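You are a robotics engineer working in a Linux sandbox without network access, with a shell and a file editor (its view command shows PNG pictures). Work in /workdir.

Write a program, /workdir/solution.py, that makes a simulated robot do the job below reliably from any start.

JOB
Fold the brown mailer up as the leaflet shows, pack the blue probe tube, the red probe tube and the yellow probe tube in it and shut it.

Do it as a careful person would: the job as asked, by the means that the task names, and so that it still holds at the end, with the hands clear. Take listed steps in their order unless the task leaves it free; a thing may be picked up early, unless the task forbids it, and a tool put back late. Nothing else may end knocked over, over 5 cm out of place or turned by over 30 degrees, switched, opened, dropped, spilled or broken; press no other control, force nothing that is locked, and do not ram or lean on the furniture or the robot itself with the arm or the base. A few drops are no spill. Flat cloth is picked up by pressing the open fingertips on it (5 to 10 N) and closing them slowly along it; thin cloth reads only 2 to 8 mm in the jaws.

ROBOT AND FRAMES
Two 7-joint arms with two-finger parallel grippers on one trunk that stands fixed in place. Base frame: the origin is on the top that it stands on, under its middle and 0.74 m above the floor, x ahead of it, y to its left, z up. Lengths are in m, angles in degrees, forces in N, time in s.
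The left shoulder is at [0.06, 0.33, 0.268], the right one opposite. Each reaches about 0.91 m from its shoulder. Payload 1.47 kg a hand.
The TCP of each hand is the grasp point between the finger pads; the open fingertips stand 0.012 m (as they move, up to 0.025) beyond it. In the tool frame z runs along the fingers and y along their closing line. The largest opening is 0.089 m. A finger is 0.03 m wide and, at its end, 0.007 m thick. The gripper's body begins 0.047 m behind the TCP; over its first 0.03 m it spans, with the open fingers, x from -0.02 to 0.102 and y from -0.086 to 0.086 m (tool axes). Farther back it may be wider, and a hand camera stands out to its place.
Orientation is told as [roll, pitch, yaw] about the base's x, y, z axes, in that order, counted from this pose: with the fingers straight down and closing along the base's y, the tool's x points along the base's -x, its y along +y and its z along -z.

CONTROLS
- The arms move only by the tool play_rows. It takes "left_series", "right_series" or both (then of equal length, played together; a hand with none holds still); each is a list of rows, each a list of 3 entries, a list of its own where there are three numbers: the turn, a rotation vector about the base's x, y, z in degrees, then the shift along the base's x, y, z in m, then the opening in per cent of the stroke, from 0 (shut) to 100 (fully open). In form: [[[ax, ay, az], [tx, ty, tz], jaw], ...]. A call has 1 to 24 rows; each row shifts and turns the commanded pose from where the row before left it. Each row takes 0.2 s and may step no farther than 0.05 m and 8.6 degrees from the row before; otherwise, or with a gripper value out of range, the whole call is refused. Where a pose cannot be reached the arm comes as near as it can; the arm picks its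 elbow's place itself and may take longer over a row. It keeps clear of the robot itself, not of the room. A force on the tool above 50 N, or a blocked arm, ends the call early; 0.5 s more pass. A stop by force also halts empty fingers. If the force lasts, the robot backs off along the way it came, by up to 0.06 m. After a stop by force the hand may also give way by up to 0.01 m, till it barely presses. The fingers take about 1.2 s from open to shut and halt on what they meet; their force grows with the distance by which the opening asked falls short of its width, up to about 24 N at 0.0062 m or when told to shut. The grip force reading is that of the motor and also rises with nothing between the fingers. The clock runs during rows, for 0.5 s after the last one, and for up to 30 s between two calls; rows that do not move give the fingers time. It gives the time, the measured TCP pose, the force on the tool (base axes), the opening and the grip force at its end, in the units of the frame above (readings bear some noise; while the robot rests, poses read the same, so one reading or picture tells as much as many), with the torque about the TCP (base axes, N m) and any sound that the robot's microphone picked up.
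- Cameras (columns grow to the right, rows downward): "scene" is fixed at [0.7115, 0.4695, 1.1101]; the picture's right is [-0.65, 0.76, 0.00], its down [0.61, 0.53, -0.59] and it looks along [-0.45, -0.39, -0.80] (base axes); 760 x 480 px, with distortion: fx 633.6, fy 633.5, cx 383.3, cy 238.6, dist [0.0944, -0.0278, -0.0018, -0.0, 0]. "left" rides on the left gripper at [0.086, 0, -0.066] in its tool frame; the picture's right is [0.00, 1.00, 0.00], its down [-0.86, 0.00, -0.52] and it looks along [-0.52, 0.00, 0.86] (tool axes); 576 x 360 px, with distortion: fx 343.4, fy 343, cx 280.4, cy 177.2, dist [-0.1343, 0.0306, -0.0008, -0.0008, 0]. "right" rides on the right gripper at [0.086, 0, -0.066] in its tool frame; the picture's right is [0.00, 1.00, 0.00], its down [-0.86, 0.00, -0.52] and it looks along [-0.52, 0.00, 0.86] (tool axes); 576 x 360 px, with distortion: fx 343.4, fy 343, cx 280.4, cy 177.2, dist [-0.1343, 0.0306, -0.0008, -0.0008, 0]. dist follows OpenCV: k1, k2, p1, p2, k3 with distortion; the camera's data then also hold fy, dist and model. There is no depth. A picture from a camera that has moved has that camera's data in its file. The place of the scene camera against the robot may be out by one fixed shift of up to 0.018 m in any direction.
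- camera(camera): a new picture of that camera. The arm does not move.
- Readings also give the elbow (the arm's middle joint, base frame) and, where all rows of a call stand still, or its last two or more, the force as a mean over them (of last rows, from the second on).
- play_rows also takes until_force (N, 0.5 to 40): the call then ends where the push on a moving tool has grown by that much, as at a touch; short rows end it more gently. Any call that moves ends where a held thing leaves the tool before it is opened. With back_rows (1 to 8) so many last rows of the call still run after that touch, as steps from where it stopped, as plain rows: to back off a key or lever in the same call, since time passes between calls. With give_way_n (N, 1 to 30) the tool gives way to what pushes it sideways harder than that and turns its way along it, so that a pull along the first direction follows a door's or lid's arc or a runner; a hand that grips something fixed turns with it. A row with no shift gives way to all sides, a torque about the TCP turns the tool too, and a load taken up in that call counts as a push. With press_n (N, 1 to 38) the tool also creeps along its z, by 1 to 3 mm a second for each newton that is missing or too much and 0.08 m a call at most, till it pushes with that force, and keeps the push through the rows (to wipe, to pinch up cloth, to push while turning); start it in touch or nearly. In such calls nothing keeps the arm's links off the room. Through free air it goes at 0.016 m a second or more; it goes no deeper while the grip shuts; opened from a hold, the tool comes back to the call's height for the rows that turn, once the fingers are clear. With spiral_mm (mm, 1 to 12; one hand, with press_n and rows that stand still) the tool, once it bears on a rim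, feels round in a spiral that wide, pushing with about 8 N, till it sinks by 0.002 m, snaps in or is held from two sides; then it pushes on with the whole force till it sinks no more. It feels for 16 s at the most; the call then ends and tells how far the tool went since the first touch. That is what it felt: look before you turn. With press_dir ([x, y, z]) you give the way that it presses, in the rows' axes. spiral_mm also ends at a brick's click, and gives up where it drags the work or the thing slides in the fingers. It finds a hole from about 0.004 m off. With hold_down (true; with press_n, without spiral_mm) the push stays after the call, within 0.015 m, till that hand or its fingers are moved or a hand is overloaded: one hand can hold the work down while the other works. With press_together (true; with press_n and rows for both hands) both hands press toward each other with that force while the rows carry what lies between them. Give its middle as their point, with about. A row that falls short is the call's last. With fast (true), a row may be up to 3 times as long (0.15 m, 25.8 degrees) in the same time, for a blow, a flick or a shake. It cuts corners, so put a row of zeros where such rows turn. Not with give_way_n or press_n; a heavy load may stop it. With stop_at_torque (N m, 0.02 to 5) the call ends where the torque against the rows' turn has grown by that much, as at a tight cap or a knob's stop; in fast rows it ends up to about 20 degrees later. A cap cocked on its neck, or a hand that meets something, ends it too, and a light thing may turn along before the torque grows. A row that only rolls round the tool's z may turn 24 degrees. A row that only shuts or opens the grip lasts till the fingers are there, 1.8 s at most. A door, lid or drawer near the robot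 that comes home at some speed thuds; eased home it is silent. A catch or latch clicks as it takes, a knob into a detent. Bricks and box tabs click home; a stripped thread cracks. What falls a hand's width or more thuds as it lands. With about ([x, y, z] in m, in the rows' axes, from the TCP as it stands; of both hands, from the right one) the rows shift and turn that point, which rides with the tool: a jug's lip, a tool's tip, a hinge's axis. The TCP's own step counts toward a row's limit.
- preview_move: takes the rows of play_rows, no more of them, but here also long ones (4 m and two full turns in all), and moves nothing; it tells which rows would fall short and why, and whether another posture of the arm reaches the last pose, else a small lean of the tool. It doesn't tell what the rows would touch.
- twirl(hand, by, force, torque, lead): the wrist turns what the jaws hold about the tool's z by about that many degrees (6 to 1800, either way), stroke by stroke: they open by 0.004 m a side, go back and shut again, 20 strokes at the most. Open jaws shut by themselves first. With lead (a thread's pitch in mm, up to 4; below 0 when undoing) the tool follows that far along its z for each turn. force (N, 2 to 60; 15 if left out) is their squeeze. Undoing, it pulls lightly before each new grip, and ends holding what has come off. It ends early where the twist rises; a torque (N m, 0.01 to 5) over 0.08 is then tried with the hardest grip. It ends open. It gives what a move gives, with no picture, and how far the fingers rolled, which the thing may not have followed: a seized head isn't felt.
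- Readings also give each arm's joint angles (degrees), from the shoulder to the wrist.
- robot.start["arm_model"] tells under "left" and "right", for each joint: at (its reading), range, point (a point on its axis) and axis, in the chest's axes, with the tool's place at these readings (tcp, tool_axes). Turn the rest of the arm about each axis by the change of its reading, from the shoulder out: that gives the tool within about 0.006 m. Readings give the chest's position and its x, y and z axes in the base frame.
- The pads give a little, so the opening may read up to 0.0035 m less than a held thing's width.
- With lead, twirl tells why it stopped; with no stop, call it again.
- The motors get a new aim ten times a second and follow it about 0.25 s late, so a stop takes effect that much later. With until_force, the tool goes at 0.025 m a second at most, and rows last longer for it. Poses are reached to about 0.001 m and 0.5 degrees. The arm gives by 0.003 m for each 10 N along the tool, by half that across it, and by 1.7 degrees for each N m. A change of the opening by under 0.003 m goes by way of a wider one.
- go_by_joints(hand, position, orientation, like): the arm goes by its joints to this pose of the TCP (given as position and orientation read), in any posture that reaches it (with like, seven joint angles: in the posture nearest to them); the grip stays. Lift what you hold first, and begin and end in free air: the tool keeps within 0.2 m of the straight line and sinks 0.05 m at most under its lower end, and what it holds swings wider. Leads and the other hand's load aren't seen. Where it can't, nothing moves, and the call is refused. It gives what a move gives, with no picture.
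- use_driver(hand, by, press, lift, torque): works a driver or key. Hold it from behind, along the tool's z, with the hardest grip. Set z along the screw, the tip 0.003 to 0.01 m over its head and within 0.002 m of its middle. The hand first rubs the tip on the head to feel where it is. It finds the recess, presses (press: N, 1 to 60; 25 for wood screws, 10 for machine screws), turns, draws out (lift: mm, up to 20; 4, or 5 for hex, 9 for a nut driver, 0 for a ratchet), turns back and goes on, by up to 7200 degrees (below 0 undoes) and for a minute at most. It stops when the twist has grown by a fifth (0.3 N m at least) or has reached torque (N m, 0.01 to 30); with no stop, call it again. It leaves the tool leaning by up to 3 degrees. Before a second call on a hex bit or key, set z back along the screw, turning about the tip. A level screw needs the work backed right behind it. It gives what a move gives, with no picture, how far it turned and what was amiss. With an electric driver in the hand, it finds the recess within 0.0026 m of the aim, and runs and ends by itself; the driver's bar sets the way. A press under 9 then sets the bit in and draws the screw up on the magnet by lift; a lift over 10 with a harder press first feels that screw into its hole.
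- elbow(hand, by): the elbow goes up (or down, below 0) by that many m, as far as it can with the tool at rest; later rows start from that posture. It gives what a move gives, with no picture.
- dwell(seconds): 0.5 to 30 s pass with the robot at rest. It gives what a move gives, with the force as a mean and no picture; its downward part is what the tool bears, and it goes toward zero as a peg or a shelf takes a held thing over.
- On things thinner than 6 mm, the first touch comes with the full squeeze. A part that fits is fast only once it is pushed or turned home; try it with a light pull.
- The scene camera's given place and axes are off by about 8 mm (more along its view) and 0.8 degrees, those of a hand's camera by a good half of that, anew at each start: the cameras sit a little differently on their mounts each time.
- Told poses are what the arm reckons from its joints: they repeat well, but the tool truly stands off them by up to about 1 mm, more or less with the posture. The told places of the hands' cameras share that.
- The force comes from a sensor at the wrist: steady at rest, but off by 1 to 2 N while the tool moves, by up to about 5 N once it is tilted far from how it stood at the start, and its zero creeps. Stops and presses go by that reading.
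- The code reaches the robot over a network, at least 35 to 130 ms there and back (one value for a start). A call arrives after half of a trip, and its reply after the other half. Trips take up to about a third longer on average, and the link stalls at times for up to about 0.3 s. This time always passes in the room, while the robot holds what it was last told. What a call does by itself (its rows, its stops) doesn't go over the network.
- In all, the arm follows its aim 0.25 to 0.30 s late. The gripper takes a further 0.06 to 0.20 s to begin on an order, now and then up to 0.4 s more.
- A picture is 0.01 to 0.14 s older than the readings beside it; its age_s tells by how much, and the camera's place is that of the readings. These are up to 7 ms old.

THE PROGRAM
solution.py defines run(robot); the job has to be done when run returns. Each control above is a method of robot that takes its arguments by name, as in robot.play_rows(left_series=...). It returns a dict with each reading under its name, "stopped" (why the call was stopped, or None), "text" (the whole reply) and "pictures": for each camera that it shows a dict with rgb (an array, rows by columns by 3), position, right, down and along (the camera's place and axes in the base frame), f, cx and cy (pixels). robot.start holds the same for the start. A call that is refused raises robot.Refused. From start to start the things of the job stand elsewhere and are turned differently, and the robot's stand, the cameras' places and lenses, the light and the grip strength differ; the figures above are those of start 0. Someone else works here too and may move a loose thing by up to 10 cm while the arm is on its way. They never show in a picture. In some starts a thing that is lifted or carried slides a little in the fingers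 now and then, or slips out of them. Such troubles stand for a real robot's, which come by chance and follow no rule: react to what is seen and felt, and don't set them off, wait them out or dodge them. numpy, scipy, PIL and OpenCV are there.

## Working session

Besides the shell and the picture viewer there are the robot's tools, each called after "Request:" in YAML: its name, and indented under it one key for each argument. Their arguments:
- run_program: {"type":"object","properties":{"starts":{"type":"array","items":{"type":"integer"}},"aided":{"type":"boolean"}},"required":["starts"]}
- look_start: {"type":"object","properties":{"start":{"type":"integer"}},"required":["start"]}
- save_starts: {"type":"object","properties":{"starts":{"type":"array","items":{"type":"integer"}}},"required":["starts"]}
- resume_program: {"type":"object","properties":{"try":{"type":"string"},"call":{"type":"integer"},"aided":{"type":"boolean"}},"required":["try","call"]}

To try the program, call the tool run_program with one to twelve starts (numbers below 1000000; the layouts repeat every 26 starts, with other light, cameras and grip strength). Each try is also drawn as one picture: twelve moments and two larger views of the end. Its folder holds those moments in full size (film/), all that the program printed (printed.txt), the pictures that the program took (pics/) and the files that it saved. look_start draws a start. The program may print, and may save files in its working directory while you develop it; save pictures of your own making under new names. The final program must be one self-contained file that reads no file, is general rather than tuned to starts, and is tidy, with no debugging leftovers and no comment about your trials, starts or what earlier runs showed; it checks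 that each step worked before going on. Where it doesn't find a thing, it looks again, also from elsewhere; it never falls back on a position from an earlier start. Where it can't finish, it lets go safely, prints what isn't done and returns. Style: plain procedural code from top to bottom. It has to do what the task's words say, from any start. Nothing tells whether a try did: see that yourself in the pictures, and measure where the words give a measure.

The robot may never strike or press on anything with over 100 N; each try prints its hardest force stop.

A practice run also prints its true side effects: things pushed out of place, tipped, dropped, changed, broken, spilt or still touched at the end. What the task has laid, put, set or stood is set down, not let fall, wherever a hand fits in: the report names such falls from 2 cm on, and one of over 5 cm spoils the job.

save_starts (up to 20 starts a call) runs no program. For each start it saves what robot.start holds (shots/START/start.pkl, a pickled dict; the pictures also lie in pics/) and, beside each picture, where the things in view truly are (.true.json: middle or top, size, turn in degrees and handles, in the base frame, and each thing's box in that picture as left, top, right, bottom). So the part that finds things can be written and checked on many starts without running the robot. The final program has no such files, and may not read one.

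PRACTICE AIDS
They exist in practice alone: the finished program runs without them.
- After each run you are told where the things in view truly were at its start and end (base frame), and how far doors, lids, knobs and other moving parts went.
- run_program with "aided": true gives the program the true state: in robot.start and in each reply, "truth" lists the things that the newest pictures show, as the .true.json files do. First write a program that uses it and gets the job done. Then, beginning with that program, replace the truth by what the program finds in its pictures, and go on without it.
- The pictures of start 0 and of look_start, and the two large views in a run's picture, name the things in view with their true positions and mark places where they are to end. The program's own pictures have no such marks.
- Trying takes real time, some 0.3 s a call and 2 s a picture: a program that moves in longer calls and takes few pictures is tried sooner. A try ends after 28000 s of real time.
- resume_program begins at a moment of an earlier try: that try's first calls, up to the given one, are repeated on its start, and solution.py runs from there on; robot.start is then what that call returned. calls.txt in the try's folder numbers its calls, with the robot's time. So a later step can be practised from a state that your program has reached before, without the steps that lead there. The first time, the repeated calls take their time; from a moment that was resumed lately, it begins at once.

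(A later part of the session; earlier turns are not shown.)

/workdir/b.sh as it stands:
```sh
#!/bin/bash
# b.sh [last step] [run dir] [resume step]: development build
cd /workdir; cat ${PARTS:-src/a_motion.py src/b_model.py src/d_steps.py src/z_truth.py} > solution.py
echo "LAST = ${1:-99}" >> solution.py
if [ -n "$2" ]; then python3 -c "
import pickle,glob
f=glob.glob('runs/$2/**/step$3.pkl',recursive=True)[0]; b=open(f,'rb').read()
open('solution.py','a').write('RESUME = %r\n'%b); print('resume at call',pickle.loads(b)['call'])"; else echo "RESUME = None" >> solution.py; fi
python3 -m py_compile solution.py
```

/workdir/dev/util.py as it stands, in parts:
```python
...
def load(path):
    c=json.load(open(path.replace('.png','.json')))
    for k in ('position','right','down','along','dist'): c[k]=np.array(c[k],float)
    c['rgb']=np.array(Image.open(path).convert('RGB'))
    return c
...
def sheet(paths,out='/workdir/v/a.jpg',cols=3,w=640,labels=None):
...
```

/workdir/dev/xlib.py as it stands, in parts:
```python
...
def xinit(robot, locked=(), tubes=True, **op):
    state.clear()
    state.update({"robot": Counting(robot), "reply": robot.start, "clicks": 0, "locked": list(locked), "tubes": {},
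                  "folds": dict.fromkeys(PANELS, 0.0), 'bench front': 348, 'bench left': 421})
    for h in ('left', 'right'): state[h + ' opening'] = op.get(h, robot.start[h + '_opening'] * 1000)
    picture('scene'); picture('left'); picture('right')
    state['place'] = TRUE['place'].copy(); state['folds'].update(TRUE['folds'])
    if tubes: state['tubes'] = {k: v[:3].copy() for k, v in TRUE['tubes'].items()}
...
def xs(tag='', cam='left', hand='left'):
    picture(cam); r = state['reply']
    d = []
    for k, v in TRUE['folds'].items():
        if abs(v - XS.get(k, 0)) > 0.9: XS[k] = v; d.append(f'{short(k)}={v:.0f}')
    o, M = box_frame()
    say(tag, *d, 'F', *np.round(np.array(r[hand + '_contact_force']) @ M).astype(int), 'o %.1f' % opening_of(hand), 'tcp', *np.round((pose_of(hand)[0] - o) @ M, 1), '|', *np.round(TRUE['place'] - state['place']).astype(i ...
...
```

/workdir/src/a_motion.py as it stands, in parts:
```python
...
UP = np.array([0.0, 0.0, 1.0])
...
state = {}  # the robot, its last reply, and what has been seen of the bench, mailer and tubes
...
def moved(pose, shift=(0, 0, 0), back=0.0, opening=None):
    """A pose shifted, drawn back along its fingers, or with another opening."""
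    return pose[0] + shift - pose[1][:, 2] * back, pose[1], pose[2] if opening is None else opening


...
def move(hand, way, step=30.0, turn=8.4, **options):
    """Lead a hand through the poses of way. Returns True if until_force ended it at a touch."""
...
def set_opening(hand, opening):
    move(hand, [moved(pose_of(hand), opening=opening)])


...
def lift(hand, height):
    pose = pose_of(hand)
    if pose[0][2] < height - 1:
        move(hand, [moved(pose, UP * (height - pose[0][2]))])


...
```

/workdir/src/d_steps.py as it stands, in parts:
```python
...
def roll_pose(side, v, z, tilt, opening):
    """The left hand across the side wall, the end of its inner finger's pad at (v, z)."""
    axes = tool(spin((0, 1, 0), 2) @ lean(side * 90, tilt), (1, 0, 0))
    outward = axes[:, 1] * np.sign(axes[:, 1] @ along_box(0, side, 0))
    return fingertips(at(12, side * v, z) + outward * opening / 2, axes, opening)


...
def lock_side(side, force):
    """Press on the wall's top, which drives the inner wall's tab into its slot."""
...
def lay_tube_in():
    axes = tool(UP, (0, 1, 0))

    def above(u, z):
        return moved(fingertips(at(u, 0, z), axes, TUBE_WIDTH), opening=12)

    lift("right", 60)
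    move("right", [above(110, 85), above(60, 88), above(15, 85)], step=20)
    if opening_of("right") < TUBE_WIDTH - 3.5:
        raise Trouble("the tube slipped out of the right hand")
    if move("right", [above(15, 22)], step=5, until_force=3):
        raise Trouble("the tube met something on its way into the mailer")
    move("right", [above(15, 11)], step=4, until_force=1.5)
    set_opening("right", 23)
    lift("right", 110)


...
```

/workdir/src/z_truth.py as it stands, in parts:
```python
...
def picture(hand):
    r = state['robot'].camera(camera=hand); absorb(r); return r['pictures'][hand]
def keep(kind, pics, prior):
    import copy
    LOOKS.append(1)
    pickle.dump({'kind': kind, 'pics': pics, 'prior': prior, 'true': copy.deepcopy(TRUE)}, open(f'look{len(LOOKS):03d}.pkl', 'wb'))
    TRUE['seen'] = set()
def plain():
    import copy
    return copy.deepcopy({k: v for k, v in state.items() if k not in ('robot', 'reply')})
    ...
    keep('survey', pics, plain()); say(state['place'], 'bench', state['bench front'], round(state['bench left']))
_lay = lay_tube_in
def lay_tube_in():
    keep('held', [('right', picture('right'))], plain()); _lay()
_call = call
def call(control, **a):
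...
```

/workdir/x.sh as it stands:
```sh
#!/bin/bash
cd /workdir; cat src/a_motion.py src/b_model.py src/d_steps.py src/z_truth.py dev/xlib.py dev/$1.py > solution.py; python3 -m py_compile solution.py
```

Request:
resume_program:
  try: "046_start5"
  call: 128
  aided: true

```text
start 5: the program ran to its end; ended at 644 s after 237 calls; force stops 0; side effects: none; picture: runs/047_start5/film.png
truly, at the start (base frame, m): brown mailer middle [0.27, 0.134, 0.002], turned 90.0 degrees; blue probe tube middle [0.093, -0.12, 0.009], turned -179.0 degrees; red probe tube middle [0.178, -0.173, 0.009], turned 173.0 degrees; yellow probe tube middle [0.231, -0.255, 0.009], turned 178.0 degrees; brown mailer front wall middle [0.348, 0.133, 0.002], turned to -0.0 degrees (shut 90.0, open 0.0); brown mailer left front ear middle [0.347, -0.004, 0.002], turned to -0.0 degrees (shut 90.0, open 0.0); brown mailer right front ear middle [0.347, 0.271, 0.002], turned to -0.0 degrees (shut 90.0, open 0.0); brown mailer left outer wall middle [0.27, -0.015, 0.002], turned to -0.0 degrees (shut 90.0, open 0.0); brown mailer left wall top middle [0.27, -0.048, 0.002], turned to 0.0 degrees (shut 90.0, open 0.0); brown mailer left inner wall middle [0.27, -0.08, 0.002], turned to 0.0 degrees (shut 90.0, open 0.0); brown mailer right outer wall middle [0.27, 0.283, 0.002], turned to -0.0 degrees (shut 90.0, open 0.0); brown mailer back wall middle [0.191, 0.134, 0.002], turned to -0.0 degrees (shut 90.0, open 0.0); brown mailer left back ear middle [0.193, -0.004, 0.002], turned to 0.0 degrees (shut 90.0, open 0.0); brown mailer right wall top middle [0.27, 0.315, 0.002], turned to 0.0 degrees (shut 90.0, open 0.0); brown mailer right inner wall middle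 [0.27, 0.347, 0.002], turned to 0.0 degrees (shut 90.0, open 0.0); brown mailer lid middle [0.115, 0.134, 0.002], turned to -0.0 degrees (shut 90.0, open 0.0)
truly, at the end (base frame, m): brown mailer front wall middle [0.336, 0.047, 0.031], turned to 89.0 degrees (shut 90.0, open 0.0); brown mailer tuck flap middle [0.333, 0.047, 0.03], turned to 88.1 degrees (shut 90.0, open 0.0); brown mailer lid middle [0.287, 0.047, 0.058], turned to 91.4 degrees (shut 90.0, open 0.0); brown mailer left wall top middle [0.287, -0.069, 0.061], turned to 86.5 degrees (shut 90.0, open 0.0); brown mailer left front ear middle [0.315, -0.069, 0.03], turned to 89.4 degrees (shut 90.0, open 0.0); brown mailer right wall top middle [0.287, 0.163, 0.061], turned to 82.2 degrees (shut 90.0, open 0.0); brown mailer left lid wing middle [0.285, -0.06, 0.037], turned to 92.2 degrees (shut 90.0, open 0.0); brown mailer left inner wall middle [0.287, -0.065, 0.032], turned to 92.8 degrees (shut 90.0, open 0.0); brown mailer left outer wall middle [0.287, -0.072, 0.031], turned to 89.5 degrees (shut 90.0, open 0.0); brown mailer right inner wall middle [0.287, 0.16, 0.033], turned to 97.0 degrees (shut 90.0, open 0.0); brown mailer right outer wall middle [0.287, 0.167, 0.031], turned to 89.6 degrees (shut 90.0, open 0.0); brown mailer back wall middle [0.239, 0.047, 0.031], turned to 91.3 degrees (shut 90.0, open 0.0)
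truly, parts that move: brown mailer front wall turns from 90 (shut) to 0 (open) degrees: -0 at the start, -0 to 89.9 on the way, 89 at the end; brown mailer left front ear turns from 90 (shut) to 0 (open) degrees: -0 at the start, -0.6 to 140.8 on the way, 89.4 at the end; brown mailer right front ear turns from 90 (shut) to 0 (open) degrees: -0 at the start, -0 to 89.5 on the way, 89.4 at the end; brown mailer left outer wall turns from 90 (shut) to 0 (open) degrees: -0 at the start, -0 to 90.5 on the way, 89.5 at the end; brown mailer left wall top turns from 90 (shut) to 0 (open) degrees: 0 at the start, 0 to 86.8 on the way, 86.5 at the end; brown mailer left inner wall turns from 90 (shut) to 0 (open) degrees: 0 at the start, 0 to 100.5 on the way, 92.8 at the end; brown mailer right outer wall turns from 90 (shut) to 0 (open) degrees: -0 at the start, -0 to 89.6 on the way, 89.6 at the end; brown mailer back wall turns from 90 (shut) to 0 (open) degrees: -0 at the start, -0 to 91.3 on the way, 91.3 at the end
 244 c134 255 150 2 off 0 0 0 front=82 back=82 fe+=90 ow+=90 wt+=83 iw+=96 w+=3 
 244 c134 == 4 folding the second side
 276 c149 231 129 205 off -2 4 0 front=90 be+=90 
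 310 c163 231 131 205 off 0 2 0 fe-=81 be-=85 
 336 c174 heard: click
 346 c181 232 132 205 off 1 1 0 fe-=89 wt-=87 iw-=92 
 346 c181 == 5 folding the first wing
 369 c192 232 132 205 off 0 0 0 lid=-2 w-=92 
 369 c192 == 6 folding the second wing
 400 c207 254 137 0 off 1 2 0 be-=89 ow-=90 
 419 c214 252 143 3 off -2 6 3 
 419 c214 == 7 packing the tubes
 424 c217 blue 93.0 -120.0 1.0
 434 c224 TROUBLE the tube slipped out of the right hand pack_tubes lay_tube_in lay_tube_in
L_position: [0.5103, 0.22, 0.33]; L_contact_force: [-0.4, -0.7, -0.4]; L_joint angles: [14.7, -3.1, -0.9, 103.6, -0.1, 79.5, 13.8]; R_position: [0.252, 0.1266, 0.1088]; R_contact_force: [-0.7, 0.0, 0.0]; R_joint angles: [71.5, 13.9, -4.4, 120.4, 1.6, 45.9, 62.9]
 444 c235 252 142 3 off 0 -1 0 w+=83 
 449 c238 blue 92.0 -101.0 0.0
 468 c252 252 142 3 off 0 0 0 b(15,-1,0) 
 479 c259 252 142 3 off 0 0 0 b(-9,-1,1) 
 481 c261 red 178.0 -173.0 -7.0
 492 c269 red 210.0 -68.0 0.0
 511 c283 252 142 3 off 0 0 0 b(-13,-0,0) r(14,-1,0) 
 522 c290 252 142 3 off 0 0 0 b(-34,1,0) r(-16,-0,0) 
 525 c292 yellow 231.0 -255.0 -2.0
 538 c300 yellow 210.0 -68.0 0.0
 556 c314 252 142 3 off 0 0 0 b(-35,1,0) r(-17,-0,0) y(14,0,0) 
 556 c314 == 8 shutting the lid
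 582 c328 284 46 90 off 1 1 0 be-=91 b(-34,3,-1) r(-16,1,-1) y(14,1,0) 
 586 c331 284 46 90 off 0 0 0 b(-34,3,-1) r(-16,2,-1) y(15,1,0) 
 606 c342 285 47 90 off 1 1 0 back=87 lid=1 tuck=53 b(-34,3,-1) r(-16,1,-1) y(15,1,0) 
 635 c359 287 47 90 off 2 0 0 back=91 lid=92 tuck=88 b(-34,3,-1) r(-16,2,-1) y(14,1,0) 
 644 c365 287 47 90 off 0 0 0 w+=89 b(-34,3,-1) r(-16,2,-1) y(14,1,0) 
 644 c365 done
```

View /workdir/runs/047_start5/film.png

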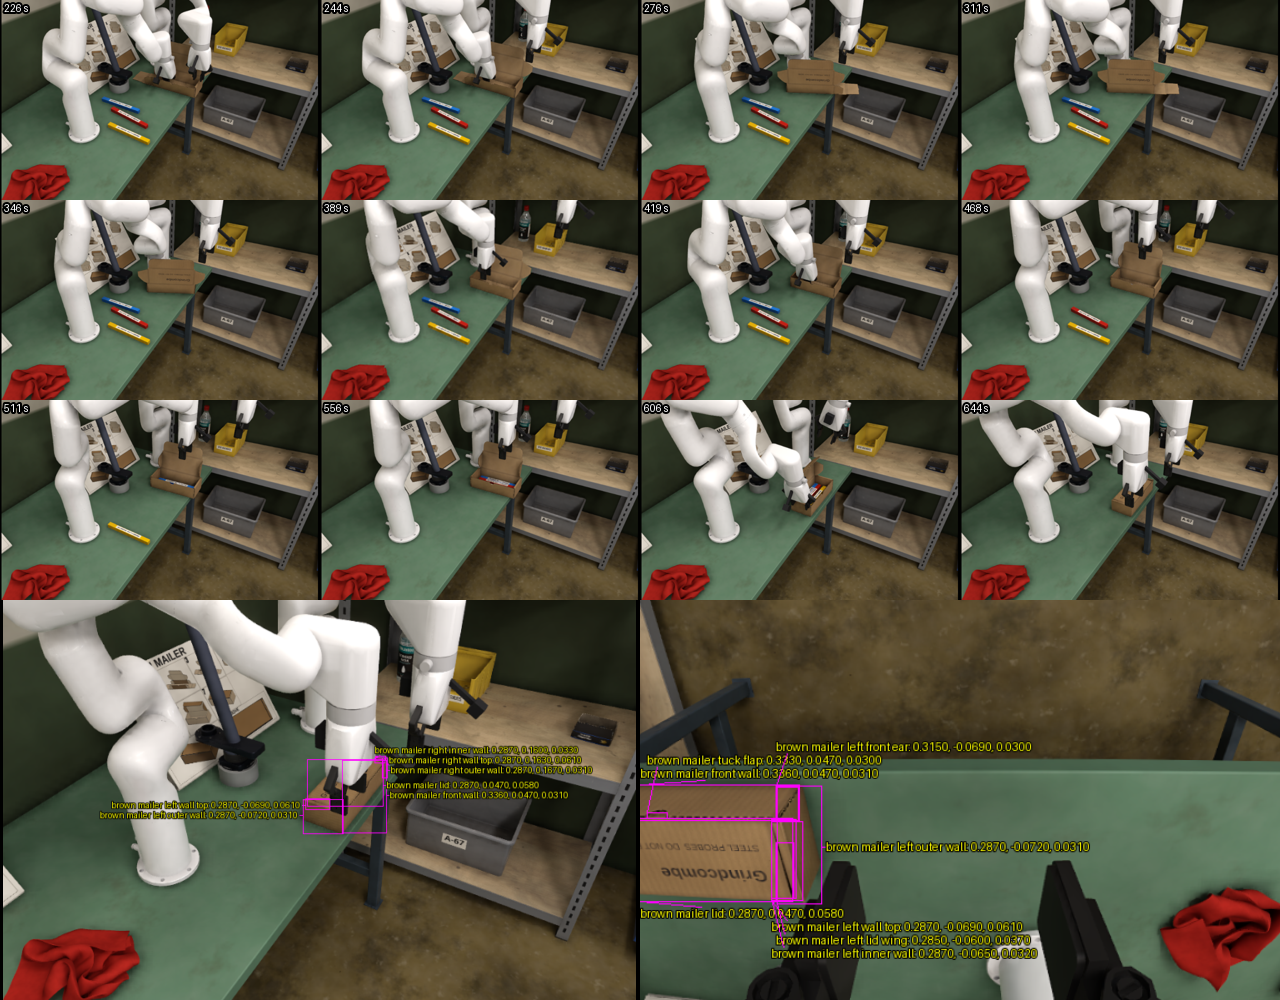

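```bash
cd /workdir; sed -n 214,226p runs/047_start5/calls.txt | tr '\n' ';'; python3 -c "
from dev.util import *
import glob
L=[pickle.load(open(f,'rb')) for f in sorted(glob.glob('runs/047_start5/look*.pkl'))]
print([(i,l['kind']) for i,l in enumerate(L)])
sheet([l['pics'][0][1]['rgb'] for l in L],cols=5,w=400,labels=[f\"{i} {l['kind']}\" for i,l in enumerate(L)])"
```

```text
214 418.8 s camera;215 420.2 s go_by_joints;216 423.6 s play_rows;217 423.7 s camera;218 425.1 s play_rows;219 426.5 s play_rows;220 427.7 s play_rows;221 427.8 s camera;222 428.6 s play_rows;223 429.8 s play_rows;224 433.8 s play_rows;225 433.8 s camera;226 433.9 s camera;[(0, 'mailer'), (1, 'mailer'), (2, 'mailer'), (3, 'mailer'), (4, 'mailer'), (5, 'mailer'), (6, 'mailer'), (7, 'tube blue'), (8, 'held'), (9, 'mailer'), (10, 'tube blue'), (11, 'held'), (12, 'inside'), (13, 'inside'), (14, 'tube red'), (15, 'tube red'), (16, 'held'), (17, 'inside'), (18, 'inside'), (19, 'tube yellow'), (20, 'tube yellow'), (21, 'held'), (22, 'inside'), (23, 'mailer'), (24, 'lid'), (25, 'lid'), (26, 'lid'), (27, 'mailer')]
```

View /workdir/v/a.jpg

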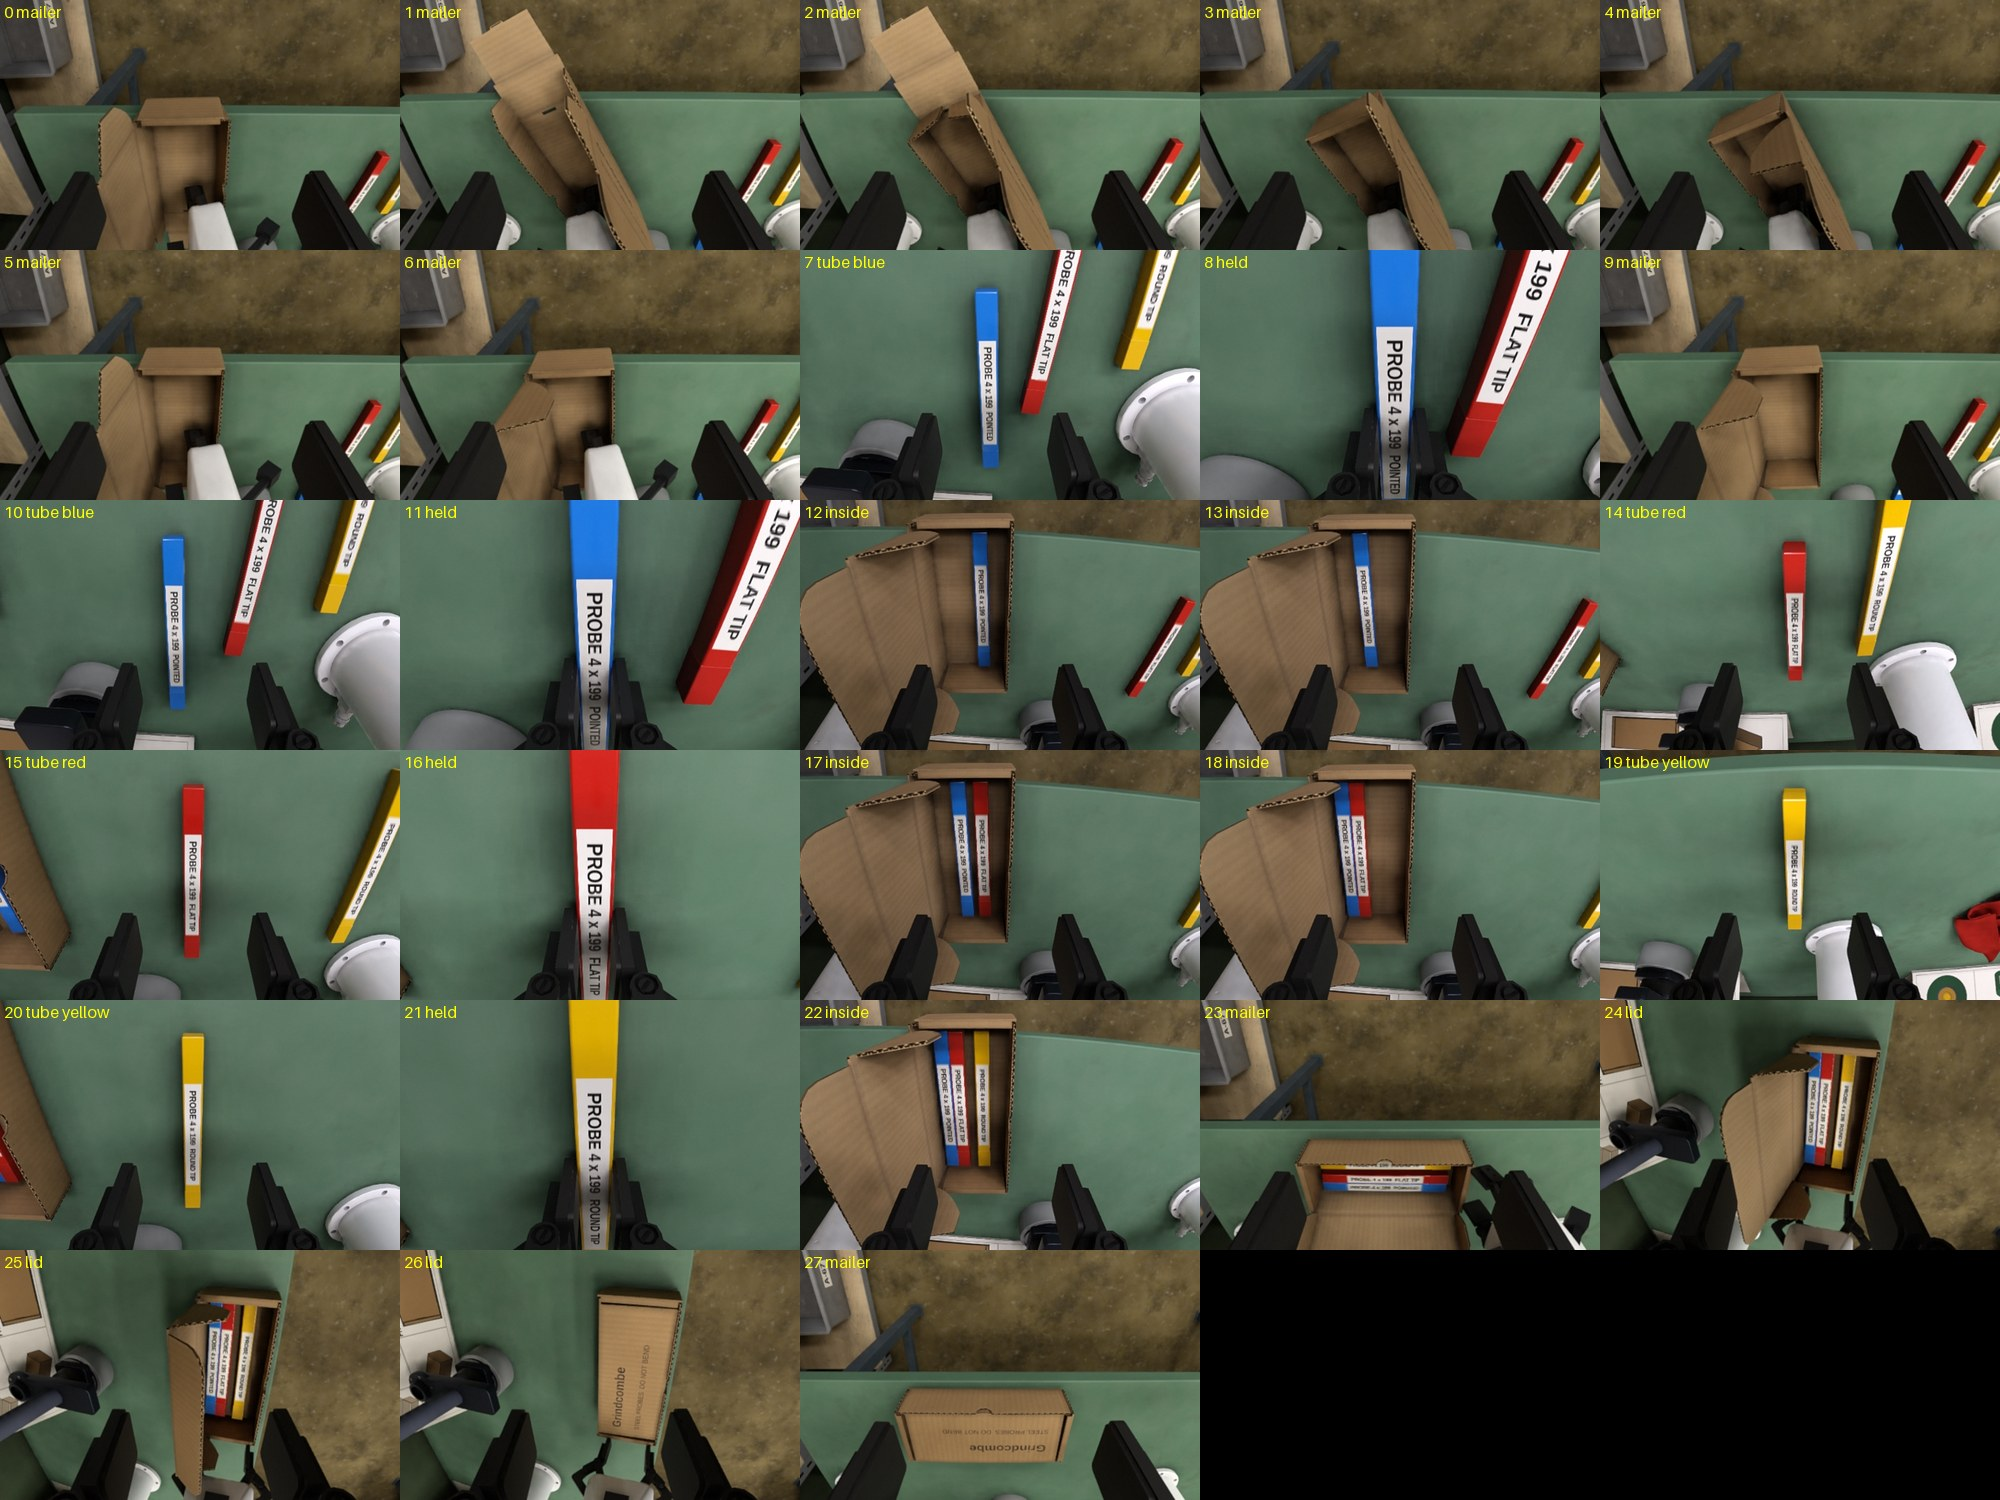

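```bash
cd /workdir; python3 - <<'E'
s=open('src/d_steps.py').read()
s=s.replace('''    lift("right", 60)
    move("right", [above(110, 85), above(60, 88), above(15, 85)], step=20)
''','''    before = see_held_tube()
    lift("right", 60)
    move("right", [above(110, 85), above(60, 88), above(15, 85)], step=20)
    see_held_tube()
''')
open('src/d_steps.py','w').write(s)
s=open('src/z_truth.py').read()
s=s.replace('''_lay = lay_tube_in
def lay_tube_in():
    keep('held', [('right', picture('right'))], plain()); _lay()
''','''def see_held_tube():
    keep('held', [('right', picture('right'))], plain())
''')
open('src/z_truth.py','w').write(s)
E
./b.sh; python3 dev/dry2.py 2 | tail -3
```

```text
   0 c119 TROUBLE the side wall is 6 mm thick between the fingers <lambda> fold_side roll_side

0.6624083518981934
```

Request:
run_program:
  starts: [2,21,11,19]
  aided: true

```text
start 2: the program ran to its end; ended at 269 s after 139 calls; force stops 0; side effects: none; picture: runs/048_start2/film.png
truly, at the start (base frame, m): brown mailer middle [0.23, 0.277, 0.002], turned 74.0 degrees; blue probe tube middle [0.26, -0.003, 0.009], turned -171.0 degrees; brown mailer inside top [0.226, 0.278, 0.003], turned 74.0 degrees; red probe tube middle [0.14, -0.073, 0.009], turned -173.0 degrees; yellow probe tube middle [0.234, -0.202, 0.009], turned 156.0 degrees; brown mailer right front ear middle [0.342, 0.387, 0.002], turned to -0.0 degrees (shut 90.0, open 0.0); brown mailer right inner wall middle [0.29, 0.482, 0.002], turned to 0.0 degrees (shut 90.0, open 0.0); brown mailer right outer wall middle [0.272, 0.42, 0.002], turned to -0.0 degrees (shut 90.0, open 0.0); brown mailer front wall middle [0.305, 0.255, 0.002], turned to 0.0 degrees (shut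 90.0, open 0.0); brown mailer left front ear middle [0.265, 0.124, 0.002], turned to -0.0 degrees (shut 90.0, open 0.0); brown mailer back wall middle [0.154, 0.299, 0.002], turned to -0.0 degrees (shut 90.0, open 0.0)
truly, at the end (base frame, m): brown mailer middle [0.353, 0.285, 0.002], turned 122.0 degrees; blue probe tube middle [0.26, -0.003, 0.009], turned -171.0 degrees; brown mailer inside top [0.35, 0.283, 0.003], turned 122.0 degrees; red probe tube middle [0.14, -0.073, 0.009], turned -173.0 degrees; yellow probe tube middle [0.234, -0.202, 0.009], turned 156.0 degrees; brown mailer front wall middle [0.395, 0.311, 0.031], turned to 89.5 degrees (shut 90.0, open 0.0); brown mailer lid middle [0.299, 0.251, 0.107], turned to 0.9 degrees (shut 90.0, open 0.0); brown mailer back wall middle [0.308, 0.257, 0.031], turned to 81.9 degrees (shut 90.0, open 0.0); brown mailer tuck flap middle [0.292, 0.247, 0.18], turned to 0.9 degrees (shut 90.0, open 0.0); brown mailer left front ear middle [0.468, 0.195, 0.03], turned to -0.6 degrees (shut 90.0, open 0.0); brown mailer left lid wing middle [0.368, 0.142, 0.107], turned to 0.1 degrees (shut 90.0, open 0.0); brown mailer right lid wing middle [0.232, 0.362, 0.107], turned to 3.0 degrees (shut 90.0, open 0.0); brown mailer left outer wall middle [0.432, 0.159, 0.002], turned to 0.4 degrees (shut 90.0, open 0.0); brown mailer left back ear middle [0.381, 0.14, 0.029], turned to -0.4 degrees (shut 90.0, open 0.0); brown mailer left wall top middle [0.45, 0.131, 0.002], turned to -0.0 degrees (shut 90.0, open 0.0); brown mailer left inner wall middle [0.466, 0.104, 0.002], turned to 0.1 degrees (shut 90.0, open 0.0)
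truly, parts that move: brown mailer right front ear turns from 90 (shut) to 0 (open) degrees: -0 at the start, -10.4 to 161.8 on the way, 89.4 at the end; brown mailer right inner wall turns from 90 (shut) to 0 (open) degrees: 0 at the start, 0 to 99.5 on the way, 96.3 at the end; brown mailer right outer wall turns from 90 (shut) to 0 (open) degrees: -0 at the start, -0.2 to 90.4 on the way, 89.5 at the end; brown mailer front wall turns from 90 (shut) to 0 (open) degrees: 0 at the start, 0 to 139.8 on the way, 89.5 at the end; brown mailer left front ear turns from 90 (shut) to 0 (open) degrees: -0 at the start, -10.4 to 0.2 on the way, -0.6 at the end; brown mailer back wall turns from 90 (shut) to 0 (open) degrees: -0 at the start, -0 to 141.7 on the way, 81.9 at the end; brown mailer left inner wall turns from 90 (shut) to 0 (open) degrees: 0 at the start, 0 to 0.1 on the way, 0.1 at the end; brown mailer left wall top turns from 90 (shut) to 0 (open) degrees: -0 at the start, -0 to 0.1 on the way, -0 at the end
   0 c0 == 0 finding the mailer and the tubes
  27 c18 [230. 277.  74.] bench 398 516
  27 c18 == 1 folding the front wall
  42 c28 315 290 77 off -45 13 3 
  50 c36 348 295 78 off -14 5 1 
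  56 c42 349 297 78 off 1 2 0 
  74 c49 348 298 78 off -1 1 0 front=81 
  74 c49 == 2 folding the back wall
 103 c63 282 276 -90 off -1 1 0 
 127 c71 277 278 -89 off -5 2 1 back=82 
 127 c71 == 3 folding the first side
 154 c85 254 143 0 off 1 -2 0 back=78 
 184 c95 254 147 2 off 0 4 2 front=73 back=74 fe+=93 
 207 c105 254 147 2 off 0 0 0 front=81 back=82 w+=3 
 227 c110 heard: click
 240 c119 255 147 2 off 1 0 0 iw+=96 
 240 c119 == 4 folding the second side
 257 c126 TROUBLE the right hand could not reach its goal <lambda> fold_side turn_mailer carry move
L_position: [0.5099, 0.2201, 0.3293]; L_contact_force: [-0.1, 0.1, 0.2]; L_joint angles: [12.2, -3.2, 1.5, 103.8, 0.1, 79.3, 13.5]; R_position: [0.3966, 0.3096, 0.0463]; R_contact_force: [0.3, -0.2, 0.4]; R_joint angles: [59.6, 79.8, 15.8, 19.4, -15.4, 81.7, -57.2]; R hand out of reach, approached as far as the arm can: row 12 (row 12: the arm is stretched; short by 0.005 m and 4.0 degrees)
While letting go: the right hand could not reach its goal
 264 c133 TROUBLE the left hand could not reach its goal look_at_mailer travel move
L_position: [0.4713, 0.1768, 0.2869]; L_contact_force: [-0.2, 0.3, 0.1]; L_joint angles: [14.9, -7.7, 5.2, 115.6, 0.6, 72.0, 19.7]; L hand out of reach, approached as far as the arm can: row 3 (row 3: the arm would meet the other arm; short by 0.003 m and 0.0 degrees); R_position: [0.3963, 0.308, 0.0772]; R_contact_force: [0.4, -0.5, 0.5]; R_joint angles: [59.6, 75.5, 13.2, 22.1, -12.6, 83.1, -57.4]
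While letting go: the right hand could not reach its goal

start 21: the program ran to its end; ended at 613 s after 324 calls; force stops 0; side effects: none; picture: runs/048_start21/film.png
truly, at the start (base frame, m): brown mailer middle [0.2, 0.184, 0.002], turned 74.0 degrees; blue probe tube middle [0.13, -0.103, 0.009], turned -176.0 degrees; brown mailer inside top [0.196, 0.185, 0.003], turned 74.0 degrees; red probe tube middle [0.035, -0.153, 0.009], turned -179.0 degrees; yellow probe tube middle [0.046, -0.198, 0.009], turned -180.0 degrees; brown mailer right front ear middle [0.312, 0.294, 0.002], turned to -0.0 degrees (shut 90.0, open 0.0); brown mailer right inner wall middle [0.259, 0.389, 0.002], turned to 0.0 degrees (shut 90.0, open 0.0); brown mailer right wall top middle [0.25, 0.358, 0.002], turned to 0.0 degrees (shut 90.0, open 0.0); brown mailer right outer wall middle [0.241, 0.327, 0.002], turned to -0.0 degrees (shut 90.0, open 0.0); brown mailer left front ear middle [0.236, 0.03, 0.002], turned to -0.0 degrees (shut 90.0, open 0.0); brown mailer front wall middle [0.275, 0.162, 0.002], turned to 0.0 degrees (shut 90.0, open 0.0); brown mailer left inner wall middle [0.141, -0.022, 0.002], turned to 0.0 degrees (shut 90.0, open 0.0); brown mailer left wall top middle [0.15, 0.009, 0.002], turned to -0.0 degrees (shut 90.0, open 0.0); brown mailer left outer wall middle [0.159, 0.04, 0.002], turned to -0.0 degrees (shut 90.0, open 0.0); brown mailer right back ear middle [0.164, 0.337, 0.002], turned to 0.0 degrees (shut 90.0, open 0.0)
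truly, at the end (base frame, m): brown mailer middle [0.235, 0.047, 0.002], turned 91.0 degrees; brown mailer front wall middle [0.284, 0.048, 0.031], turned to 89.0 degrees (shut 90.0, open 0.0); brown mailer tuck flap middle [0.281, 0.048, 0.03], turned to 88.1 degrees (shut 90.0, open 0.0); brown mailer lid middle [0.234, 0.047, 0.058], turned to 91.4 degrees (shut 90.0, open 0.0); brown mailer left wall top middle [0.236, -0.069, 0.061], turned to 86.2 degrees (shut 90.0, open 0.0); brown mailer left front ear middle [0.264, -0.068, 0.03], turned to 89.4 degrees (shut 90.0, open 0.0); brown mailer right wall top middle [0.233, 0.164, 0.061], turned to 80.6 degrees (shut 90.0, open 0.0); brown mailer left lid wing middle [0.234, -0.06, 0.037], turned to 91.1 degrees (shut 90.0, open 0.0); brown mailer left inner wall middle [0.236, -0.065, 0.032], turned to 93.0 degrees (shut 90.0, open 0.0); brown mailer left outer wall middle [0.236, -0.072, 0.031], turned to 89.5 degrees (shut 90.0, open 0.0); brown mailer right inner wall middle [0.233, 0.16, 0.033], turned to 98.6 degrees (shut 90.0, open 0.0); brown mailer right outer wall middle [0.233, 0.167, 0.031], turned to 89.6 degrees (shut 90.0, open 0.0); brown mailer back wall middle [0.186, 0.047, 0.031], turned to 91.3 degrees (shut 90.0, open 0.0)
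truly, parts that move: brown mailer right front ear turns from 90 (shut) to 0 (open) degrees: -0 at the start, -10.5 to 160 on the way, 89.4 at the end; brown mailer right inner wall turns from 90 (shut) to 0 (open) degrees: 0 at the start, 0 to 102.2 on the way, 98.6 at the end; brown mailer right wall top turns from 90 (shut) to 0 (open) degrees: 0 at the start, 0 to 82.3 on the way, 80.6 at the end; brown mailer right outer wall turns from 90 (shut) to 0 (open) degrees: -0 at the start, -0.2 to 90.2 on the way, 89.6 at the end; brown mailer left front ear turns from 90 (shut) to 0 (open) degrees: -0 at the start, -10.5 to 138.1 on the way, 89.4 at the end; brown mailer front wall turns from 90 (shut) to 0 (open) degrees: 0 at the start, 0 to 139.9 on the way, 89 at the end; brown mailer left inner wall turns from 90 (shut) to 0 (open) degrees: 0 at the start, 0 to 98.6 on the way, 93 at the end; brown mailer left wall top turns from 90 (shut) to 0 (open) degrees: -0 at the start, -0 to 86.9 on the way, 86.2 at the end
   0 c0 == 0 finding the mailer and the tubes
  29 c18 [200. 184.  74.] bench 298 479
  29 c18 == 1 folding the front wall
  42 c28 230 187 76 off -18 3 2 
  48 c34 231 188 76 off 1 1 0 
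  65 c41 230 189 76 off -1 1 0 front=81 
  65 c41 == 2 folding the back wall
  95 c55 231 166 -90 off -2 1 0 wt+=2 
 118 c63 227 167 -88 off -4 1 2 back=82 
 118 c63 == 3 folding the first side
 145 c77 234 145 0 off 1 0 0 back=79 
 174 c87 234 147 1 off 0 2 1 front=75 back=76 fe+=91 
 197 c97 233 149 2 off -1 2 1 front=81 back=83 w+=4 
 224 c107 heard: click
 229 c111 236 150 1 off 3 1 -1 iw+=98 
 229 c111 == 4 folding the second side
 262 c127 232 128 205 off -1 3 0 front=90 be+=89 ow+=90 wt+=82 
 295 c141 232 131 206 off 0 3 1 
 316 c148 heard: click
 331 c159 233 132 206 off 1 1 0 front=88 
 331 c159 == 5 folding the first wing
 354 c170 233 132 206 off 0 0 0 lid=-2 w-=92 
 354 c170 == 6 folding the second wing
 386 c185 236 136 0 off 3 1 0 front=90 fe-=89 be-=90 ow-=90 wt-=86 iw-=93 
 405 c192 234 142 3 off -2 6 3 
 405 c192 == 7 packing the tubes
 411 c195 blue 130.0 -103.0 4.0
 430 c210 234 141 3 off 0 -1 0 w+=83 b(14,1,0) 
 442 c217 234 141 3 off 0 0 0 b(-17,-0,-1) 
 445 c219 red 35.0 -153.0 1.0
 458 c227 red 186.0 -71.0 0.0
 477 c242 234 141 3 off 0 0 0 b(-19,-0,-1) r(15,0,0) 
 489 c249 234 141 3 off 0 0 0 b(-34,-0,0) r(-16,-0,0) 
 492 c251 yellow 46.0 -198.0 0.0
 505 c259 yellow 185.0 -69.0 0.0
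 524 c274 234 141 3 off 0 0 0 b(-35,-0,0) r(-17,-0,0) y(14,0,0) 
 524 c274 == 8 shutting the lid
 551 c288 233 45 90 off 0 0 0 be-=91 b(-35,1,-1) r(-16,1,0) y(15,0,0) 
 554 c291 233 46 90 off 0 1 0 b(-35,-0,-1) r(-16,-0,0) y(15,0,0) 
 574 c301 233 46 91 off 0 0 1 back=85 lid=1 tuck=55 b(-35,2,-1) r(-16,1,-1) y(15,1,0) 
 604 c318 235 47 91 off 2 1 0 back=91 lid=91 tuck=88 wt+=81 b(-35,2,-1) r(-17,1,-1) y(15,1,0) 
 613 c324 235 47 91 off 0 0 0 w+=89 b(-35,2,-1) r(-17,1,-1) y(14,1,0) 
 613 c324 done

start 11: the program ran to its end; ended at 370 s after 174 calls; force stops 1, the hardest at 52 N; side effects: none; picture: runs/048_start11/film.png
truly, at the start (base frame, m): brown mailer middle [0.188, 0.224, 0.002], turned 100.0 degrees; blue probe tube middle [0.164, -0.038, 0.009], turned 166.0 degrees; brown mailer inside top [0.184, 0.223, 0.003], turned 100.0 degrees; red probe tube middle [0.144, -0.133, 0.009], turned 169.0 degrees; yellow probe tube middle [0.135, -0.239, 0.009], turned 169.0 degrees; brown mailer right front ear middle [0.24, 0.372, 0.002], turned to -0.0 degrees (shut 90.0, open 0.0); brown mailer front wall middle [0.265, 0.237, 0.002], turned to 0.0 degrees (shut 90.0, open 0.0); brown mailer right outer wall middle [0.162, 0.37, 0.002], turned to -0.0 degrees (shut 90.0, open 0.0); brown mailer right wall top middle [0.157, 0.403, 0.002], turned to -0.0 degrees (shut 90.0, open 0.0); brown mailer right inner wall middle [0.151, 0.434, 0.002], turned to 0.0 degrees (shut 90.0, open 0.0); brown mailer left front ear middle [0.287, 0.102, 0.002], turned to -0.0 degrees (shut 90.0, open 0.0); brown mailer left inner wall middle [0.224, 0.013, 0.002], turned to 0.0 degrees (shut 90.0, open 0.0); brown mailer left wall top middle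 [0.219, 0.044, 0.002], turned to -0.0 degrees (shut 90.0, open 0.0)
truly, at the end (base frame, m): brown mailer middle [0.173, 0.242, 0.002], turned -160.0 degrees; blue probe tube middle [0.164, -0.038, 0.009], turned 166.0 degrees; red probe tube middle [0.144, -0.133, 0.009], turned 169.0 degrees; yellow probe tube middle [0.135, -0.239, 0.009], turned 169.0 degrees; brown mailer left lid wing middle [0.314, 0.233, 0.108], turned to 0.0 degrees (shut 90.0, open 0.0); brown mailer tuck flap middle [0.194, 0.183, 0.181], turned to -1.2 degrees (shut 90.0, open 0.0); brown mailer left wall top middle [0.282, 0.282, 0.062], turned to 70.7 degrees (shut 90.0, open 0.0); brown mailer left back ear middle [0.292, 0.254, 0.031], turned to 89.4 degrees (shut 90.0, open 0.0); brown mailer left outer wall middle [0.285, 0.283, 0.031], turned to 89.8 degrees (shut 90.0, open 0.0); brown mailer left inner wall middle [0.278, 0.281, 0.034], turned to 108.2 degrees (shut 90.0, open 0.0); brown mailer lid middle [0.192, 0.188, 0.108], turned to -0.0 degrees (shut 90.0, open 0.0); brown mailer back wall middle [0.19, 0.194, 0.031], turned to 85.8 degrees (shut 90.0, open 0.0)
truly, parts that move: brown mailer right front ear turns from 90 (shut) to 0 (open) degrees: -0 at the start, -10.2 to 160.3 on the way, 89.4 at the end; brown mailer front wall turns from 90 (shut) to 0 (open) degrees: 0 at the start, 0 to 139.7 on the way, 88.3 at the end; brown mailer right outer wall turns from 90 (shut) to 0 (open) degrees: -0 at the start, -0.2 to 90.4 on the way, 89.5 at the end; brown mailer right wall top turns from 90 (shut) to 0 (open) degrees: -0 at the start, -0 to 82.5 on the way, 82.4 at the end; brown mailer right inner wall turns from 90 (shut) to 0 (open) degrees: 0 at the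 start, 0 to 99.9 on the way, 96.8 at the end; brown mailer left front ear turns from 90 (shut) to 0 (open) degrees: -0 at the start, -10.2 to 139.8 on the way, 89.4 at the end; brown mailer left inner wall turns from 90 (shut) to 0 (open) degrees: 0 at the start, 0 to 110.4 on the way, 108.2 at the end; brown mailer left wall top turns from 90 (shut) to 0 (open) degrees: -0 at the start, -0 to 82.1 on the way, 70.7 at the end
   0 c0 == 0 finding the mailer and the tubes
  29 c18 [188. 224. 100.] bench 348 464
  29 c18 == 1 folding the front wall
  46 c29 256 230 102 off -41 6 2 
  52 c35 257 231 102 off 1 1 0 
  70 c42 256 232 102 off -1 1 0 front=81 
  70 c42 == 2 folding the back wall
 102 c57 271 215 -90 off -2 0 0 
 126 c65 268 217 -89 off -3 2 1 back=83 wt+=2 
 126 c65 == 3 folding the first side
 154 c79 255 144 -1 off 2 -1 -1 back=79 
 184 c89 255 147 0 off 0 3 1 front=75 back=76 fe+=92 
 208 c99 256 148 1 off 1 1 1 front=81 back=83 w+=3 
 227 c104 heard: click
 241 c113 257 148 0 off 1 0 -1 iw+=97 
 241 c113 == 4 folding the second side
 275 c129 233 129 205 off 0 4 0 front=90 fe+=89 ow+=90 wt+=82 
 311 c143 233 132 206 off 0 3 1 fe-=80 
 333 c150 TROUBLE the left hand stopped in row 12 (left hand): the force on the tool passed its limit at 52 N (the readings are from after the stop); the commanded pose is now the measured one <lambda> fold_side roll_side move
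L_position: [0.3291, 0.1932, 0.0544]; L_contact_force: [-1.9, 1.3, 4.2]; L_joint angles: [12.2, -12.1, 15.8, 163.6, 10.8, 27.2, 134.1]; R_position: [0.179, 0.117, 0.0276]; R_contact_force: [-1.2, 0.1, 2.7]; R_joint angles: [58.7, 18.1, 16.6, 134.1, -27.2, 25.3, -16.6]
 351 c162 230 128 207 off -3 -4 1 fe-=90 be-=89 ow-=90 wt-=71 iw-=108 
 358 c166 TROUBLE the right hand did not touch down at the expected height <lambda> fold_side hold_floor hold_down touch_down
L_position: [0.4085, 0.1165, 0.2403]; L_contact_force: [0.1, 0.2, -0.2]; L_joint angles: [22.0, -12.1, 8.9, 127.6, 1.9, 64.5, 29.8]; R_position: [0.1747, 0.1135, 0.0909]; R_contact_force: [-0.2, 0.8, 0.1]; R_joint angles: [51.1, 8.1, 26.0, 134.6, -17.3, 33.9, -26.4]

start 19: the program ran to its end; ended at 277 s after 134 calls; force stops 2, the hardest at 53 N; side effects: none; picture: runs/048_start19/film.png
truly, at the start (base frame, m): brown mailer middle [0.235, 0.196, 0.002], turned 75.0 degrees; blue probe tube middle [0.184, -0.106, 0.009], turned -175.0 degrees; brown mailer inside top [0.231, 0.197, 0.003], turned 75.0 degrees; red probe tube middle [0.097, -0.161, 0.009], turned 178.0 degrees; yellow probe tube middle [0.056, -0.205, 0.009], turned 180.0 degrees; brown mailer right front ear middle [0.345, 0.309, 0.002], turned to -0.0 degrees (shut 90.0, open 0.0); brown mailer front wall middle [0.311, 0.176, 0.002], turned to 0.0 degrees (shut 90.0, open 0.0); brown mailer right outer wall middle [0.273, 0.34, 0.002], turned to -0.0 degrees (shut 90.0, open 0.0); brown mailer right wall top middle [0.282, 0.372, 0.002], turned to -0.0 degrees (shut 90.0, open 0.0); brown mailer right inner wall middle [0.29, 0.403, 0.002], turned to 0.0 degrees (shut 90.0, open 0.0); brown mailer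 left front ear middle [0.275, 0.044, 0.002], turned to -0.0 degrees (shut 90.0, open 0.0); brown mailer right back ear middle [0.196, 0.349, 0.002], turned to 0.0 degrees (shut 90.0, open 0.0); brown mailer back wall middle [0.159, 0.216, 0.002], turned to -0.0 degrees (shut 90.0, open 0.0); brown mailer left inner wall middle [0.18, -0.01, 0.002], turned to 0.0 degrees (shut 90.0, open 0.0); brown mailer left wall top middle [0.189, 0.021, 0.002], turned to -0.0 degrees (shut 90.0, open 0.0); brown mailer left outer wall middle [0.197, 0.052, 0.002], turned to -0.0 degrees (shut 90.0, open 0.0)
truly, at the end (base frame, m): brown mailer middle [0.25, 0.158, 0.002], turned -2.0 degrees; blue probe tube middle [0.184, -0.106, 0.009], turned -175.0 degrees; brown mailer inside top [0.25, 0.162, 0.003], turned -2.0 degrees; red probe tube middle [0.097, -0.161, 0.009], turned 178.0 degrees; yellow probe tube middle [0.056, -0.205, 0.009], turned 180.0 degrees; brown mailer tuck flap middle [0.252, 0.229, 0.18], turned to 0.9 degrees (shut 90.0, open 0.0); brown mailer right inner wall middle [0.391, 0.153, 0.063], turned to 61.3 degrees (shut 90.0, open 0.0); brown mailer right wall top middle [0.415, 0.153, 0.043], turned to 44.0 degrees (shut 90.0, open 0.0); brown mailer right outer wall middle [0.392, 0.153, 0.021], turned to 40.3 degrees (shut 90.0, open 0.0); brown mailer lid middle [0.252, 0.221, 0.107], turned to 0.9 degrees (shut 90.0, open 0.0); brown mailer right front ear middle [0.365, 0.122, 0.033], turned to 89.3 degrees (shut 90.0, open 0.0); brown mailer back wall middle [0.252, 0.211, 0.031], turned to 82.4 degrees (shut 90.0, open 0.0); brown mailer front wall middle [0.248, 0.105, 0.03], turned to 80.9 degrees (shut 90.0, open 0.0); brown mailer left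 lid wing middle [0.123, 0.225, 0.107], turned to 0.1 degrees (shut 90.0, open 0.0)
truly, parts that move: brown mailer right front ear turns from 90 (shut) to 0 (open) degrees: -0 at the start, -10.5 to 163.3 on the way, 89.3 at the end; brown mailer front wall turns from 90 (shut) to 0 (open) degrees: 0 at the start, 0 to 139.9 on the way, 80.9 at the end; brown mailer right outer wall turns from 90 (shut) to 0 (open) degrees: -0 at the start, -0.2 to 90.1 on the way, 40.3 at the end; brown mailer right wall top turns from 90 (shut) to 0 (open) degrees: -0 at the start, -0 to 81.5 on the way, 44 at the end; brown mailer right inner wall turns from 90 (shut) to 0 (open) degrees: 0 at the start, 0 to 110.3 on the way, 61.3 at the end; brown mailer left front ear turns from 90 (shut) to 0 (open) degrees: -0 at the start, -10.5 to 0.1 on the way, -0.5 at the end; brown mailer right back ear turns from 90 (shut) to 0 (open) degrees: 0 at the start, -13 to 150.5 on the way, 80.1 at the end; brown mailer back wall turns from 90 (shut) to 0 (open) degrees: -0 at the start, -0.2 to 142.2 on the way, 82.4 at the end
   0 c0 == 0 finding the mailer and the tubes
  27 c18 [235. 196.  75.] bench 348 461
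  27 c18 == 1 folding the front wall
  41 c28 282 203 78 off -27 7 3 
  46 c34 282 204 78 off 0 1 0 
  63 c41 282 205 78 off 0 1 0 front=81 
  63 c41 == 2 folding the back wall
  92 c55 261 174 -90 off -2 -1 0 
 115 c63 258 176 -89 off -3 2 1 back=82 
 115 c63 == 3 folding the first side
 141 c77 254 145 0 off 1 0 0 back=80 
 170 c87 254 149 2 off 0 4 2 front=74 back=76 fe+=93 
 193 c97 254 150 2 off 0 1 0 front=81 back=83 w+=4 
 211 c102 TROUBLE the left hand stopped in row 12 (left hand): the force on the tool passed its limit at 53 N (the readings are from after the stop); the commanded pose is now the measured one <lambda> fold_side roll_side move
L_position: [0.3688, 0.14, 0.0548]; L_contact_force: [-2.2, 1.5, 5.0]; L_joint angles: [5.0, 0.4, 27.0, 149.5, -3.0, 31.8, -53.7]; R_position: [0.2029, 0.1334, 0.0295]; R_contact_force: [0.4, -0.6, 1.6]; R_joint angles: [80.2, 18.7, -6.7, 134.1, 15.5, 17.7, 150.1]
 227 c114 250 151 1 off -4 1 -1 fe+=87 be+=85 ow+=50 wt+=43 iw+=61 
 237 c120 250 154 1 off 0 3 0 
 258 c125 TROUBLE the left hand stopped in row 19 (left hand): the force on the tool passed its limit at 52 N (the readings are from after the stop); the commanded pose is now the measured one <lambda> fold_side roll_side move
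L_position: [0.3651, 0.1411, 0.0478]; L_contact_force: [-0.6, 1.0, 6.9]; L_joint angles: [12.5, 0.6, 19.6, 151.1, -3.3, 29.1, -54.5]; R_position: [0.1988, 0.1386, 0.0294]; R_contact_force: [0.0, -0.9, 2.2]; R_joint angles: [53.3, 20.2, 18.3, 133.3, -8.9, 18.2, 167.4]
```

```bash
cd /workdir; sed -n 96,103p runs/048_start19/calls.txt | tr '\n' ';'; cat > dev/x4.py <<'E'
def run(robot):
    xinit(robot, left=12, right=0); side = 1
    state['place'] = np.array([254., 150, 2]); xs()
    squeeze = moved(roll_pose(side, 110.5, 27, 0, 10), opening=7.2)
    move("left", [squeeze] * 2); xs('shut'); print(state['reply']['left_gripper_force'])
    print(move("left", [moved(squeeze, UP * -13)], step=2, until_force=20)); xs('slid')
    set_opening('left', 27); xs('open')
    lift('left', 115); xs('up')
    lock_side(side, 24); xs('pressed')
E
./x.sh x4
```

```text
96 192.9 s camera;97 192.9 s camera;98 196.3 s play_rows;99 198.6 s play_rows;100 204.0 s play_rows;101 208.0 s play_rows;102 210.9 s play_rows;103 210.9 s camera;
```

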